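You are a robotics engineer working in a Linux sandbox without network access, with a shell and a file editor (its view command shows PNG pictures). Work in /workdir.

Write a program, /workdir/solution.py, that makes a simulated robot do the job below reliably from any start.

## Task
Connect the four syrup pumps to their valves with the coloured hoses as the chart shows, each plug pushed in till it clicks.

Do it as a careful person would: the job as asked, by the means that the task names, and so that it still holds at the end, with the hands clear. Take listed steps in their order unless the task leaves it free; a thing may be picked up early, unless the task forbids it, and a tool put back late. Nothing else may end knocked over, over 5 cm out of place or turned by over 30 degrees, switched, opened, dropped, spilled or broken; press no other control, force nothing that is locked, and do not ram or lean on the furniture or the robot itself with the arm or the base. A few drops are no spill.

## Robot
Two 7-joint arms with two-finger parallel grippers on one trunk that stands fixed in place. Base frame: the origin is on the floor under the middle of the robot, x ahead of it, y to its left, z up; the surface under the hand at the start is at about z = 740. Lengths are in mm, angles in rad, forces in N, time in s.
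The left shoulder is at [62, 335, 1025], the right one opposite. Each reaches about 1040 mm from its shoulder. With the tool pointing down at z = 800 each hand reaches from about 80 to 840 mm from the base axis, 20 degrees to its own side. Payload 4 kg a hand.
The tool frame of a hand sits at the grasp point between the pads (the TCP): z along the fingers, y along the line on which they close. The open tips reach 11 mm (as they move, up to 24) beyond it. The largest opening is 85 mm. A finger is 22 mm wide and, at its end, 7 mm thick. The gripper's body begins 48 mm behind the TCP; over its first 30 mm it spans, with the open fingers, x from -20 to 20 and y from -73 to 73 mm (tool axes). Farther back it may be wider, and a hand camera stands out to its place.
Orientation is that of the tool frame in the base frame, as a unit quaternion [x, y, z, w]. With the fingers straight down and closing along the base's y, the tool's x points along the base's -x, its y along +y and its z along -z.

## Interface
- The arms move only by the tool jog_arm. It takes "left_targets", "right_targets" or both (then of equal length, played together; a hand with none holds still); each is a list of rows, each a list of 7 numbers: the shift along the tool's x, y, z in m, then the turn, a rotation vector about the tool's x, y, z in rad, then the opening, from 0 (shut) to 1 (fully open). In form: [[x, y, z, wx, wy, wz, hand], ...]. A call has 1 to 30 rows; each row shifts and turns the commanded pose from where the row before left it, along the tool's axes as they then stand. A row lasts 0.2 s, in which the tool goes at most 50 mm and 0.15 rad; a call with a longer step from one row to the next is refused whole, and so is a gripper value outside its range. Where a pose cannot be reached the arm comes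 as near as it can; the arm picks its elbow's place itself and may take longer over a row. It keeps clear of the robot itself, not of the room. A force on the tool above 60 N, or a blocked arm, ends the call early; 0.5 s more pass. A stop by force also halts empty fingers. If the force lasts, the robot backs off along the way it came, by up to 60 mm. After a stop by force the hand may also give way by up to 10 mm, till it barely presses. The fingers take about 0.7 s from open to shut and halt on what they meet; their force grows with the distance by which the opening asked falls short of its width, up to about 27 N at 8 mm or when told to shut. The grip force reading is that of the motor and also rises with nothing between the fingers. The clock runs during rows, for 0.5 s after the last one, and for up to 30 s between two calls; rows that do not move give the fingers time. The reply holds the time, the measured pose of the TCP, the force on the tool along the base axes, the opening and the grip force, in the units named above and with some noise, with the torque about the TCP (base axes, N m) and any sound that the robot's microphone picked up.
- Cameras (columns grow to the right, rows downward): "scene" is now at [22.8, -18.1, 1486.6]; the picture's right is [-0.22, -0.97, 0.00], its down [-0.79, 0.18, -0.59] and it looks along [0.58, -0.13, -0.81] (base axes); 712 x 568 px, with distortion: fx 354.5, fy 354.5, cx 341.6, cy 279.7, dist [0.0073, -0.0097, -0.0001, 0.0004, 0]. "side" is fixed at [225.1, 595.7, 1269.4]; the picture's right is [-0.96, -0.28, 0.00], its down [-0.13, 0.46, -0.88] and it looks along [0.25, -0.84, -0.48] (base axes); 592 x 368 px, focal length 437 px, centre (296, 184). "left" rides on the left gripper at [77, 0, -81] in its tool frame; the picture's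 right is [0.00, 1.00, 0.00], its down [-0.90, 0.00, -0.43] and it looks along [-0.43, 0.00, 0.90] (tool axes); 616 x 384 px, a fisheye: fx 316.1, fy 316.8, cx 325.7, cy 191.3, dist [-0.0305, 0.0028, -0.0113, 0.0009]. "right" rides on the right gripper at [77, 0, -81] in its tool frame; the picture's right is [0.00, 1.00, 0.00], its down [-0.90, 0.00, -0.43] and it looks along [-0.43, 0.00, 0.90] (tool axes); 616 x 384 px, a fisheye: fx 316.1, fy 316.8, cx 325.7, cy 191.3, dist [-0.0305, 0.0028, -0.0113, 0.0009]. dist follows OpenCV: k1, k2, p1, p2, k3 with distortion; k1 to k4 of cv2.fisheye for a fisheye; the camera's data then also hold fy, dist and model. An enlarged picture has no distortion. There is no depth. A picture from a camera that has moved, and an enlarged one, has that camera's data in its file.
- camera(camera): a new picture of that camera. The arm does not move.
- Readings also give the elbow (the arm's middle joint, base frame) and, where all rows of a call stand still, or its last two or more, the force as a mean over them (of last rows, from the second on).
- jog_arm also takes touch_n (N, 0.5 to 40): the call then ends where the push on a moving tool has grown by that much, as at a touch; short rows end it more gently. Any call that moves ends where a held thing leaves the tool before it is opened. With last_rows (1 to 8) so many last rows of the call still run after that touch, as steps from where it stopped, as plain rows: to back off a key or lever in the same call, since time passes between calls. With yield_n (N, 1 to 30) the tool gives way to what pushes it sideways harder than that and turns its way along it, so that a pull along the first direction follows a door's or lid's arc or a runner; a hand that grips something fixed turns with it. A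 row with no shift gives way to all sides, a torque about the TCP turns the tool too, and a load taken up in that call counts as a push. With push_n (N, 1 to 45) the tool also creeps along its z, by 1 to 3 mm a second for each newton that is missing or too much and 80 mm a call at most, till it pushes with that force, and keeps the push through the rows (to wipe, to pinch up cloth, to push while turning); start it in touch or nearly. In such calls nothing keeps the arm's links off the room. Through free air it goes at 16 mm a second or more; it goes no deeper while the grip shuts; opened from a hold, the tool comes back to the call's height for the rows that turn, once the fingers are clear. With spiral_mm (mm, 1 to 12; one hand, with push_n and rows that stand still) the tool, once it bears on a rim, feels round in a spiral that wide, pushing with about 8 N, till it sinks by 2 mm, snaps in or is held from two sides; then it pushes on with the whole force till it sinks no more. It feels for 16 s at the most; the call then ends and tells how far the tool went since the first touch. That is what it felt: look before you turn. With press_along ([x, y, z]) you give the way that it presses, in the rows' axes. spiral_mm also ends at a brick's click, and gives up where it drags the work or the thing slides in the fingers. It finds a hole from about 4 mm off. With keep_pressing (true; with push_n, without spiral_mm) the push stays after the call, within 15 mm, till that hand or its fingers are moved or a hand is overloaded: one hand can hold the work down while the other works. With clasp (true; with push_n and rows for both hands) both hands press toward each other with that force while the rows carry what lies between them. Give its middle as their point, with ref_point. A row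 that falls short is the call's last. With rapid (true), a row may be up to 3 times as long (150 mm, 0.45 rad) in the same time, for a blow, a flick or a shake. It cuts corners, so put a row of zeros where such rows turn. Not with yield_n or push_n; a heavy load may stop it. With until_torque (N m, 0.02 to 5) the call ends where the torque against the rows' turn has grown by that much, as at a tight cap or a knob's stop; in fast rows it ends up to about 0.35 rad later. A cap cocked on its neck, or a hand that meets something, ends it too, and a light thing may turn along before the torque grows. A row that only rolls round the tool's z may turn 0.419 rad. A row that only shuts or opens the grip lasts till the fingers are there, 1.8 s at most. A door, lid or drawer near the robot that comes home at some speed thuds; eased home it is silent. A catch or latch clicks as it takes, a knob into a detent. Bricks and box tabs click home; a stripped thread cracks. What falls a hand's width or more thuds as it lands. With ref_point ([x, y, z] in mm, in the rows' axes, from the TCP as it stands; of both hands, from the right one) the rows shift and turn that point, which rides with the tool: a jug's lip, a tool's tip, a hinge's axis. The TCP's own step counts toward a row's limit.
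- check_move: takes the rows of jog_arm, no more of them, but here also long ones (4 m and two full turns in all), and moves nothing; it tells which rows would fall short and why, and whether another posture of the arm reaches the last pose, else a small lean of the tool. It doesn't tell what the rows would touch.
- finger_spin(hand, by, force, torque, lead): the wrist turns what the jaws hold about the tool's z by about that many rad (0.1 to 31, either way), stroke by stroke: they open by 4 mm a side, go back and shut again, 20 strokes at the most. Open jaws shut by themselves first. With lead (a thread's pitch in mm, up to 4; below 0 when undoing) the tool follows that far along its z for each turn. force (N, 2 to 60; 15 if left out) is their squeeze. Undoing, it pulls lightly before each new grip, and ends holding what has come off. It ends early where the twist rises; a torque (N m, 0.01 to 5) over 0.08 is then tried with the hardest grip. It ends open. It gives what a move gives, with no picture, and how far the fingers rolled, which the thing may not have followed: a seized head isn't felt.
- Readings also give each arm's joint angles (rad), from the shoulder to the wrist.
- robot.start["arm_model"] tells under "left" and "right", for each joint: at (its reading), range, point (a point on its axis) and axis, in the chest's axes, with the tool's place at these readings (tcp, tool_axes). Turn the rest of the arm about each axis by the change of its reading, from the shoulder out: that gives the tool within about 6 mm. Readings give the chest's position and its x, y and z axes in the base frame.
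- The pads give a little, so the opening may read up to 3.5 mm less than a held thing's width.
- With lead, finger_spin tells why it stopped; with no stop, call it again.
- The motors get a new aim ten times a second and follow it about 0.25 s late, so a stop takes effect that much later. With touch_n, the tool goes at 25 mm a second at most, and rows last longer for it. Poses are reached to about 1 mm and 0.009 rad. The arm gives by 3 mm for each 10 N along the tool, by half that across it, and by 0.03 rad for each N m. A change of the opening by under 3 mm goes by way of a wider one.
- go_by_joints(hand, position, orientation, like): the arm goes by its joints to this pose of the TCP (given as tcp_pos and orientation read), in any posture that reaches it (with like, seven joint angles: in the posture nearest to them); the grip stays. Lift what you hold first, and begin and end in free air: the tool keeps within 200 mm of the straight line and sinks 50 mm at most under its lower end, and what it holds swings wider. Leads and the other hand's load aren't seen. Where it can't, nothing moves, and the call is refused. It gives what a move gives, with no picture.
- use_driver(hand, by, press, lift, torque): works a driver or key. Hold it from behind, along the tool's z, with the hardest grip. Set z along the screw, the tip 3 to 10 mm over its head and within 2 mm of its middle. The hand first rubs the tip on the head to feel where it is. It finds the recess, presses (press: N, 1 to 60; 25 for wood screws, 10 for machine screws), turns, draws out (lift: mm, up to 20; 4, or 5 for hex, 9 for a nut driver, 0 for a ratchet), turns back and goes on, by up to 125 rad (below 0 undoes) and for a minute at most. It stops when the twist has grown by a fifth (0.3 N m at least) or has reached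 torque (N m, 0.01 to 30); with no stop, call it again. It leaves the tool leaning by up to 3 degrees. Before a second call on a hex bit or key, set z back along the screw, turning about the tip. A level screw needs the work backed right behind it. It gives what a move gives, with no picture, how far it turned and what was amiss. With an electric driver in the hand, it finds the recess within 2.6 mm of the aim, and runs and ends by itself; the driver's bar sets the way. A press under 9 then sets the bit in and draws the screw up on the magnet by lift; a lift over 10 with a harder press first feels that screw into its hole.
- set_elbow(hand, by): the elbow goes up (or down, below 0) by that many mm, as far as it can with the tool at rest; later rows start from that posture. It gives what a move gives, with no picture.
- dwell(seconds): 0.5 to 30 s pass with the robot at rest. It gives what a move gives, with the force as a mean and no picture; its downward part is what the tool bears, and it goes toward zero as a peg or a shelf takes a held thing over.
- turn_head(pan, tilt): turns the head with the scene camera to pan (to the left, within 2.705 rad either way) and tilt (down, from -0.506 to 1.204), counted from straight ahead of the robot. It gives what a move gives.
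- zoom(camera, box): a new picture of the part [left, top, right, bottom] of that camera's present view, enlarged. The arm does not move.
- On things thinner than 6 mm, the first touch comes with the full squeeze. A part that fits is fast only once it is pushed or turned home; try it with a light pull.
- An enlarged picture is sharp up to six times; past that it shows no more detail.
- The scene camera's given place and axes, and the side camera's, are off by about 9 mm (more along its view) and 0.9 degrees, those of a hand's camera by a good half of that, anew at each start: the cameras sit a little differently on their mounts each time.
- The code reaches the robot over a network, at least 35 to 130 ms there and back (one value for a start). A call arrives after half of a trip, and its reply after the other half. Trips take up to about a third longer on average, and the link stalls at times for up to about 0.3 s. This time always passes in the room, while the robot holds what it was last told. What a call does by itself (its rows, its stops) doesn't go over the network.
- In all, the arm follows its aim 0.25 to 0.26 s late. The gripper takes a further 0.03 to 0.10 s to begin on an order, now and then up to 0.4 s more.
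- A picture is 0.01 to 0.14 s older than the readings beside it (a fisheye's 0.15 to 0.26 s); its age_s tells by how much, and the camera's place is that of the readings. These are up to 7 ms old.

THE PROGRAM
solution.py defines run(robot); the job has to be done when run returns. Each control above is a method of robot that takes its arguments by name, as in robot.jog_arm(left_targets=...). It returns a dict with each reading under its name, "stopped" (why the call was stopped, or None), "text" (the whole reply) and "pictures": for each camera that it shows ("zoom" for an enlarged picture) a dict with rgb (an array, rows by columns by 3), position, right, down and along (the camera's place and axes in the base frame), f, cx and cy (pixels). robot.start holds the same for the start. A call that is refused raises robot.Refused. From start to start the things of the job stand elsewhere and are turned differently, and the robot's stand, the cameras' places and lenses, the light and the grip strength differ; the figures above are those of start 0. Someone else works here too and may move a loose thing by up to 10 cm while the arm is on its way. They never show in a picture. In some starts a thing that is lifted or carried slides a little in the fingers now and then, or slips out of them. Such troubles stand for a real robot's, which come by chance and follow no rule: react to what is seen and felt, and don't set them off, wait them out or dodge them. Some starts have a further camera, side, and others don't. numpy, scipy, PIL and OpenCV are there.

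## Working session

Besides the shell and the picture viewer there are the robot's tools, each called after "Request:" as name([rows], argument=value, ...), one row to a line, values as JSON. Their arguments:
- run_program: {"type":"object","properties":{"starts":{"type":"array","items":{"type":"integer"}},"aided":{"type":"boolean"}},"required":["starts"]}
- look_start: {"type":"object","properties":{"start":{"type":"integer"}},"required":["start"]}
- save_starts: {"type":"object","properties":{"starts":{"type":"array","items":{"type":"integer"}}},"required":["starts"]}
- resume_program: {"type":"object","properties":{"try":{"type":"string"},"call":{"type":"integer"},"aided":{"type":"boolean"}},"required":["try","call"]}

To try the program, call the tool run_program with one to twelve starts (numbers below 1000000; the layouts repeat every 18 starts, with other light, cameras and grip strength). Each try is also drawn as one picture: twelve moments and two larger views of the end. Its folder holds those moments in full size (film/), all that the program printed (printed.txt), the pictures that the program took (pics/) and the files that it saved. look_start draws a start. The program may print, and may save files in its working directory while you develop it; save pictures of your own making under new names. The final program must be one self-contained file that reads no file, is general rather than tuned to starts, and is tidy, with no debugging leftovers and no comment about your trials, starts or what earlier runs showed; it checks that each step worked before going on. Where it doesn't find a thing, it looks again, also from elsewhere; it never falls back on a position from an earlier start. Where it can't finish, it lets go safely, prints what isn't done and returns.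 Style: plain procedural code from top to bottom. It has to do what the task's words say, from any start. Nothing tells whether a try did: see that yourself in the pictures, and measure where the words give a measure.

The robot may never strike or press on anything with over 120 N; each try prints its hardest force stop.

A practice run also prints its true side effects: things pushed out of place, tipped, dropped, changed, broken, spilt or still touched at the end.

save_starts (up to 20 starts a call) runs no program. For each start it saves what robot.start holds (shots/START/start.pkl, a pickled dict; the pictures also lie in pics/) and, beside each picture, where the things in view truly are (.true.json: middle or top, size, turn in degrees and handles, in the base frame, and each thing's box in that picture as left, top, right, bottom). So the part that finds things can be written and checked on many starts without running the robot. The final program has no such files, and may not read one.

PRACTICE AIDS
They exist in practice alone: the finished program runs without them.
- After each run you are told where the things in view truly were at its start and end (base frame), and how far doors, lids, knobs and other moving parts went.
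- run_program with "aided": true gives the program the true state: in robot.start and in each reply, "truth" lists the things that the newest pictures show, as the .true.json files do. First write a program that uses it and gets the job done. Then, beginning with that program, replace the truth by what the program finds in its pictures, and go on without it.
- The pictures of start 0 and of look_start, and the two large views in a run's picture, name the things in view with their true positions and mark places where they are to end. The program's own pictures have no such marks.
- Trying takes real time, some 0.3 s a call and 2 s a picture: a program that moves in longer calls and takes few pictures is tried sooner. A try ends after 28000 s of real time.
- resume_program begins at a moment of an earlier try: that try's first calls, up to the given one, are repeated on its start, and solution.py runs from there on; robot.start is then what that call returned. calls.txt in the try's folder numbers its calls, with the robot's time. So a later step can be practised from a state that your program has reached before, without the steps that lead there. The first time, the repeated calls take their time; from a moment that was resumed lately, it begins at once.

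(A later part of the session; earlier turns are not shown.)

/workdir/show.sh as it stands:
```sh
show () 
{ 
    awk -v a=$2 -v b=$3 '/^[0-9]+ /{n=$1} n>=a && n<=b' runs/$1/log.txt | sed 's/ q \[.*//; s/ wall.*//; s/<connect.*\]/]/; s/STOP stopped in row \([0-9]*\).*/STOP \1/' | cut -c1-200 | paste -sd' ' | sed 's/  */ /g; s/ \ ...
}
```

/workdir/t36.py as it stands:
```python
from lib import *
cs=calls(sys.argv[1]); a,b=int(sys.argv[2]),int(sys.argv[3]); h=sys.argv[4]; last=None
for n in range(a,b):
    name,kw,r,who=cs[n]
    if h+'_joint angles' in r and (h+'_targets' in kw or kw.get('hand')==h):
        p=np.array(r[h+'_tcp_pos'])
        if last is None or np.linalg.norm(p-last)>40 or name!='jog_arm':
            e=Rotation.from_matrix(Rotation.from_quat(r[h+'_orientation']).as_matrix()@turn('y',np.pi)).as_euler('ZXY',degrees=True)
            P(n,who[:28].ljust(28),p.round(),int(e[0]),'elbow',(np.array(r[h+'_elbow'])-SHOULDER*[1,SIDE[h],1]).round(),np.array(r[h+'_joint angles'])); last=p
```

View /workdir/v/s.png

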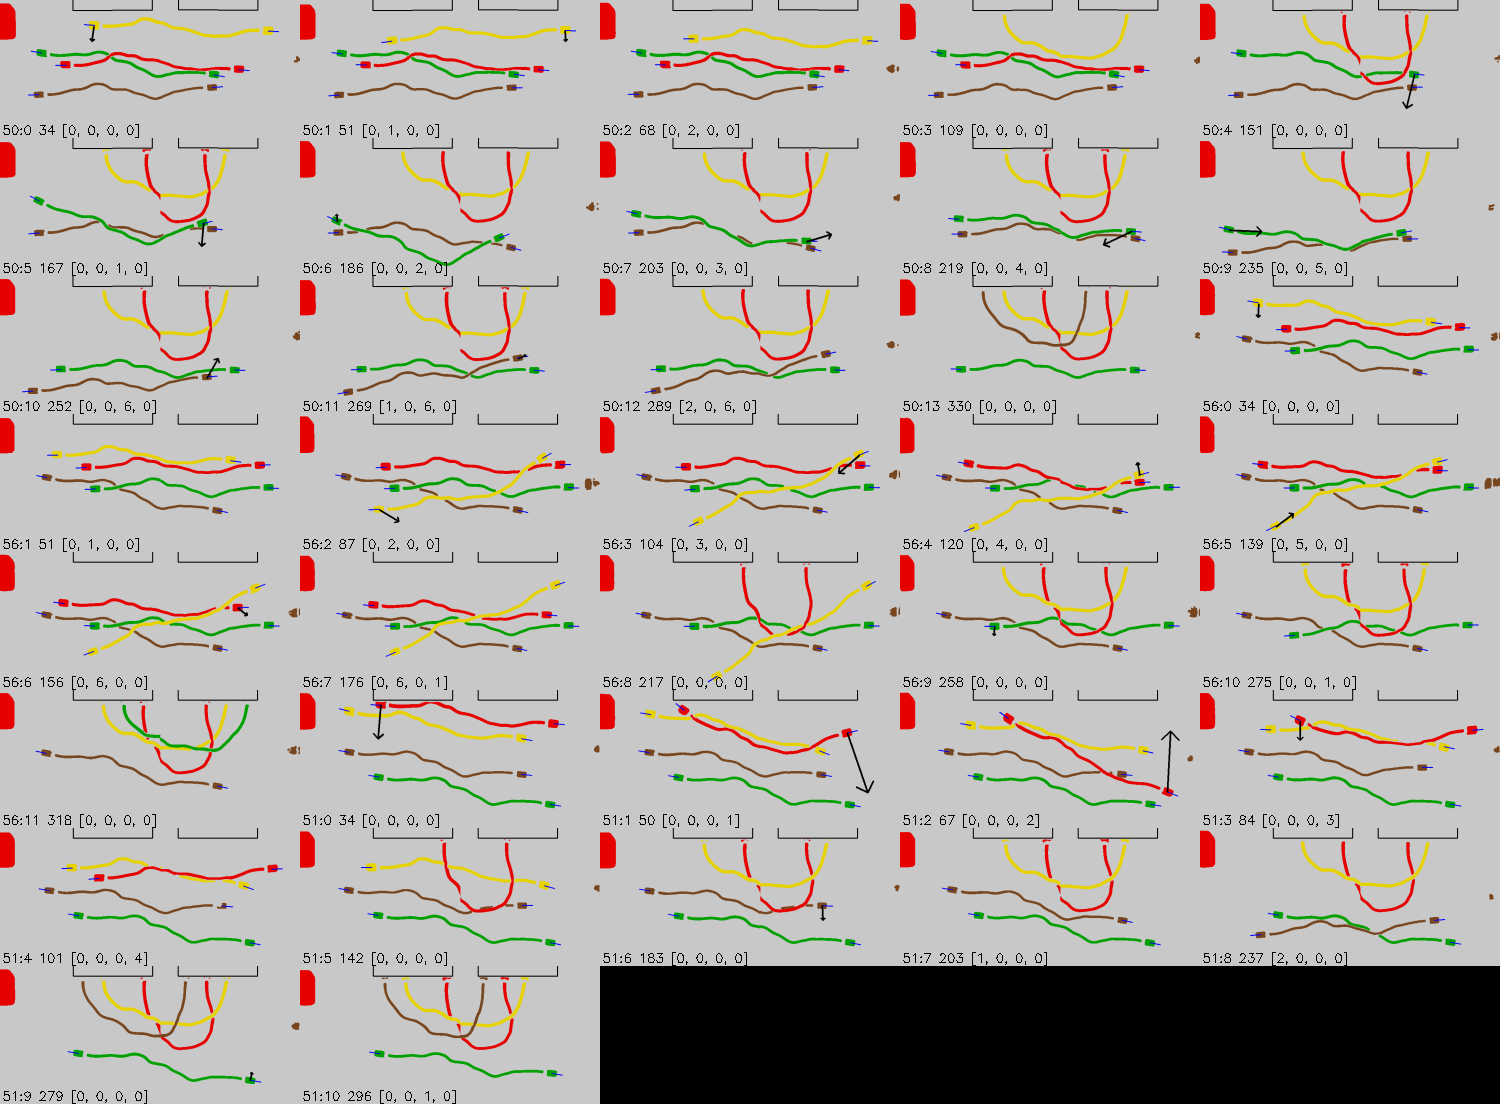

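```bash
cd /workdir; python3 t36.py 016_start56 316 350 right; . ./show.sh; show 016_start56 352 378 | cut -c1-230
```

```text
316 move<travel<survey<do_job    [ 351. -277. 1139.] -2 elbow [  9. -90. 410.] [-1.32  0.24 -1.79  1.58  0.24  1.6   2.62]
319 move<travel<hover<connect    [ 290. -241.  899.] -102 elbow [ 15. 139. 400.] [-1.79 -0.31 -2.03  2.23 -0.17  0.85  1.23]
320 move<travel<hover<connect    [ 291. -241. 1020.] -101 elbow [-16.   6. 421.] [-1.45  0.02 -1.92  1.97  0.15  1.28  0.84]
321 take_posture<travel<hover<co [ 291. -240. 1020.] -101 elbow [-12.   1. 420.] [-1.16  0.02 -1.65  1.97  0.14  1.29  0.83]
322 move<travel<hover<connect    [ 292. -240.  899.] -102 elbow [  6. 162. 391.] [-1.72 -0.36 -1.92  2.23 -0.26  0.87  1.32]
333 move<travel<take<connect     [ 295. -214. 1020.] -99 elbow [-28.  60. 419.] [-1.31 -0.12 -1.72  1.93  0.01  1.28  0.98]
334 take_posture<travel<take<con [ 295. -214. 1020.] -99 elbow [ 12. -11. 422.] [-0.44  0.07 -1.07  1.93  0.18  1.3   0.7 ]
335 move<travel<take<connect     [ 295. -213.  898.] -100 elbow [134. -27. 401.] [-0.18  0.34 -0.95  2.18  0.46  0.94  0.32]
336 move<take<connect<do_job     [ 291. -226.  820.] -100 elbow [199.  -2. 369.] [-0.01  0.51 -0.74  2.33  0.72  0.69  0.07]
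339 move<take<connect<do_job     [ 292. -234.  766.] -100 elbow [246.  32. 339.] [ 0.14  0.64 -0.53  2.38  0.97  0.52 -0.14]
343 move<carry<bring_over<connec [ 227. -228.  888.] -100 elbow [ 80. -19. 412.] [-0.2   0.21 -1.02  2.37  0.36  0.83  0.29]
344 move<carry<bring_over<connec [ 467. -159.  883.] 0 elbow [269. -88. 308.] [-0.3   0.76 -1.2   1.91  1.01  1.03  1.8 ]
345 move<carry<bring_over<connec [ 485. -159.  802.] 0 elbow [316. -71. 264.] [-0.22  0.9  -1.04  1.94  1.22  0.9   1.68]
352 jog_arm [move<slide<press_home<push_in] 584.0 l [516.9, 145.1, 802.4] ylr -0 8 0 F [2.8, -0.9, -1.0] w 18.1 g 22.8 >> pull True snap
353 zoom [look<inspect_held<line_up<push_in] {'camera': 'right', 'box': [276, 282, 373, 342]} >> nose 0.94 >> held right tipped 23.4 slid -8.0 aside 1.2 >> line up right [-0. 0.2 0.3] -1.0
354 jog_arm [move<carry<line_up<push_in] 586.1 r [510.6, -160.4, 809.6] ylr 0 -14 0 F [0.3, -0.6, -0.8] w 17.7 g 23.1
355 jog_arm [move<slide<push_in<plug_in] {'touch_n': 6} 587.5 r [511.2, -160.5, 809.9] ylr 0 -14 0 F [-1.2, 0.0, -0.7] w 17.7 g 22.6 STOP 4
356 jog_arm [feel_for_socket<push_in<plug_in] {'push_n': 12, 'spiral_mm': 6} 600.3 r [522.0, -161.1, 817.2] ylr 1 -16 0 F [-1.6, -0.8, 0.6] w 17.7 g 22.6 STOP 3 ['the right tool went since the first touch: [10.4, -0.5, 7.2]']
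357 jog_arm [move<feel_for_socket<push_in<plug_in] 601.3 r [520.5, -160.0, 816.1] ylr 0 -13 0 F [-0.5, 0.1, -0.8] w 17.7 g 23.3
358 jog_arm [move<slide<press_home<push_in] {'touch_n': 24} 603.7 r [522.5, -160.4, 816.3] ylr 0 -14 0 F [-2.6, 0.2, 0.4] w 17.7 g 22.6 STOP 9 >> push right brown [ 6.4 -1.1 7.2] [-2.6 0.2 0.4] >> ! miss
359 jog_arm [move<slide<push_in<plug_in] 605.6 r [501.2, -160.8, 816.1] ylr 0 -14 0 F [0.5, 0.8, -0.6] w 17.7 g 23.5
360 jog_arm [move<line_up<push_in<plug_in] 606.8 r [500.1, -159.1, 808.8] ylr 0 -13 0 F [-0.7, -1.0, -1.0] w 17.7 g 22.7
361 zoom [look<inspect_held<line_up<push_in] {'camera': 'right', 'box': [276, 262, 373, 350]} >> nose 1.0 >> held right tipped -3.6 slid 0.2 aside 1.2 >> line up right [ 0. -0.3 -0.8] -1.5
362 jog_arm [move<carry<line_up<push_in] 608.1 r [509.3, -160.0, 808.6] ylr -0 -10 -0 F [-0.7, 0.2, 0.8] w 17.7 g 22.4
363 jog_arm [move<slide<push_in<plug_in] {'touch_n': 6} 609.3 r [509.3, -159.9, 808.9] ylr -0 -10 -0 F [-1.0, 0.3, 0.1] w 17.7 g 23.1 STOP 3
364 jog_arm [feel_for_socket<push_in<plug_in] {'push_n': 12, 'spiral_mm': 6} 617.9 r [522.3, -160.8, 815.9] ylr 0 -13 1 F [-0.7, -0.2, 0.1] w 17.7 g 22.7 STOP 3 ['the right tool went since the first touch: [12.5, -0.4, 6.5]']
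365 jog_arm [move<feel_for_socket<push_in<plug_in] 618.8 r [520.5, -159.9, 814.5] ylr 0 -10 -0 F [0.2, 1.5, -2.7] w 17.7 g 22.5
366 jog_arm [move<slide<press_home<push_in] {'touch_n': 24} 621.3 r [523.6, -159.9, 814.9] ylr 0 -11 -0 F [-1.6, -0.5, 0.5] w 17.7 g 23.1 STOP 9 >> push right brown [ 9. -1. 5.5] [-1.6 -0.5 0.5] >> ! miss
367 jog_arm [move<slide<push_in<plug_in] 623.5 r [499.6, -160.1, 815.0] ylr 0 -11 -0 F [-0.2, -0.4, -0.9] w 17.7 g 22.6
368 jog_arm [move<line_up<push_in<plug_in] 624.7 r [497.9, -158.7, 808.3] ylr 0 -10 0 F [-0.1, -0.1, 0.7] w 17.7 g 23.2
369 zoom [look<inspect_held<line_up<push_in] {'camera': 'right', 'box': [276, 263, 373, 350]} >> nose 1.05 >> held right tipped -0.0 slid 0.3 aside 1.0 >> line up right [ 0. -0.1 0. ] -1.1
370 jog_arm [move<carry<line_up<push_in] 626.0 r [507.5, -160.1, 807.2] ylr 0 -7 0 F [-0.8, -0.4, 0.3] w 17.7 g 22.8
371 jog_arm [move<slide<push_in<plug_in] {'touch_n': 6} 627.3 r [508.1, -159.9, 807.5] ylr 0 -7 0 F [-0.6, 0.6, -0.3] w 17.7 g 22.6 STOP 4
372 jog_arm [feel_for_socket<push_in<plug_in] {'push_n': 12, 'spiral_mm': 6} 634.0 r [520.5, -160.9, 814.4] ylr 1 -9 1 F [-0.7, 0.4, -0.9] w 17.7 g 23.2 STOP 3 ['the right tool went since the first touch: [12.0, -1.0, 6.6]']
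373 jog_arm [move<feel_for_socket<push_in<plug_in] 635.0 r [519.7, -160.2, 813.4] ylr 1 -7 0 F [0.2, 1.0, -0.4] w 17.7 g 22.1
374 jog_arm [move<slide<press_home<push_in] {'touch_n': 24} 637.3 r [523.8, -160.2, 813.7] ylr 0 -8 -0 F [-20.1, -4.2, 5.8] w 17.7 g 22.5 HEARD snap >> push right brown [10.5 -1.1 5.6] snap [-20.1 -4.2 5.8]
375 jog_arm [move<slide<press_home<push_in] 639.3 r [523.5, -160.3, 813.4] ylr 0 -8 0 F [-0.2, 0.0, -0.2] w 17.7 g 23.2
376 jog_arm [move<slide<press_home<push_in] {'touch_n': 3} 640.8 r [523.5, -160.3, 813.3] ylr 0 -7 0 F [0.6, -0.5, 0.3] w 17.7 g 23.2 STOP 4
377 jog_arm [move<slide<press_home<push_in] 641.7 r [523.4, -160.3, 813.3] ylr 0 -7 0 F [3.6, -0.2, 0.0] w 17.7 g 23.2 >> pull True snap
378 jog_arm [let_go<plug_in] 643.1 l [516.9, 145.2, 802.5] ylr -0 8 0 F [0.6, 0.3, 0.2] w 28.1 g 0.0 643.1 r [523.1, -160.1, 814.1] ylr 0 -7 0 F [-0.3, -0.5, -0.4] w 28.2 g 0.0
```

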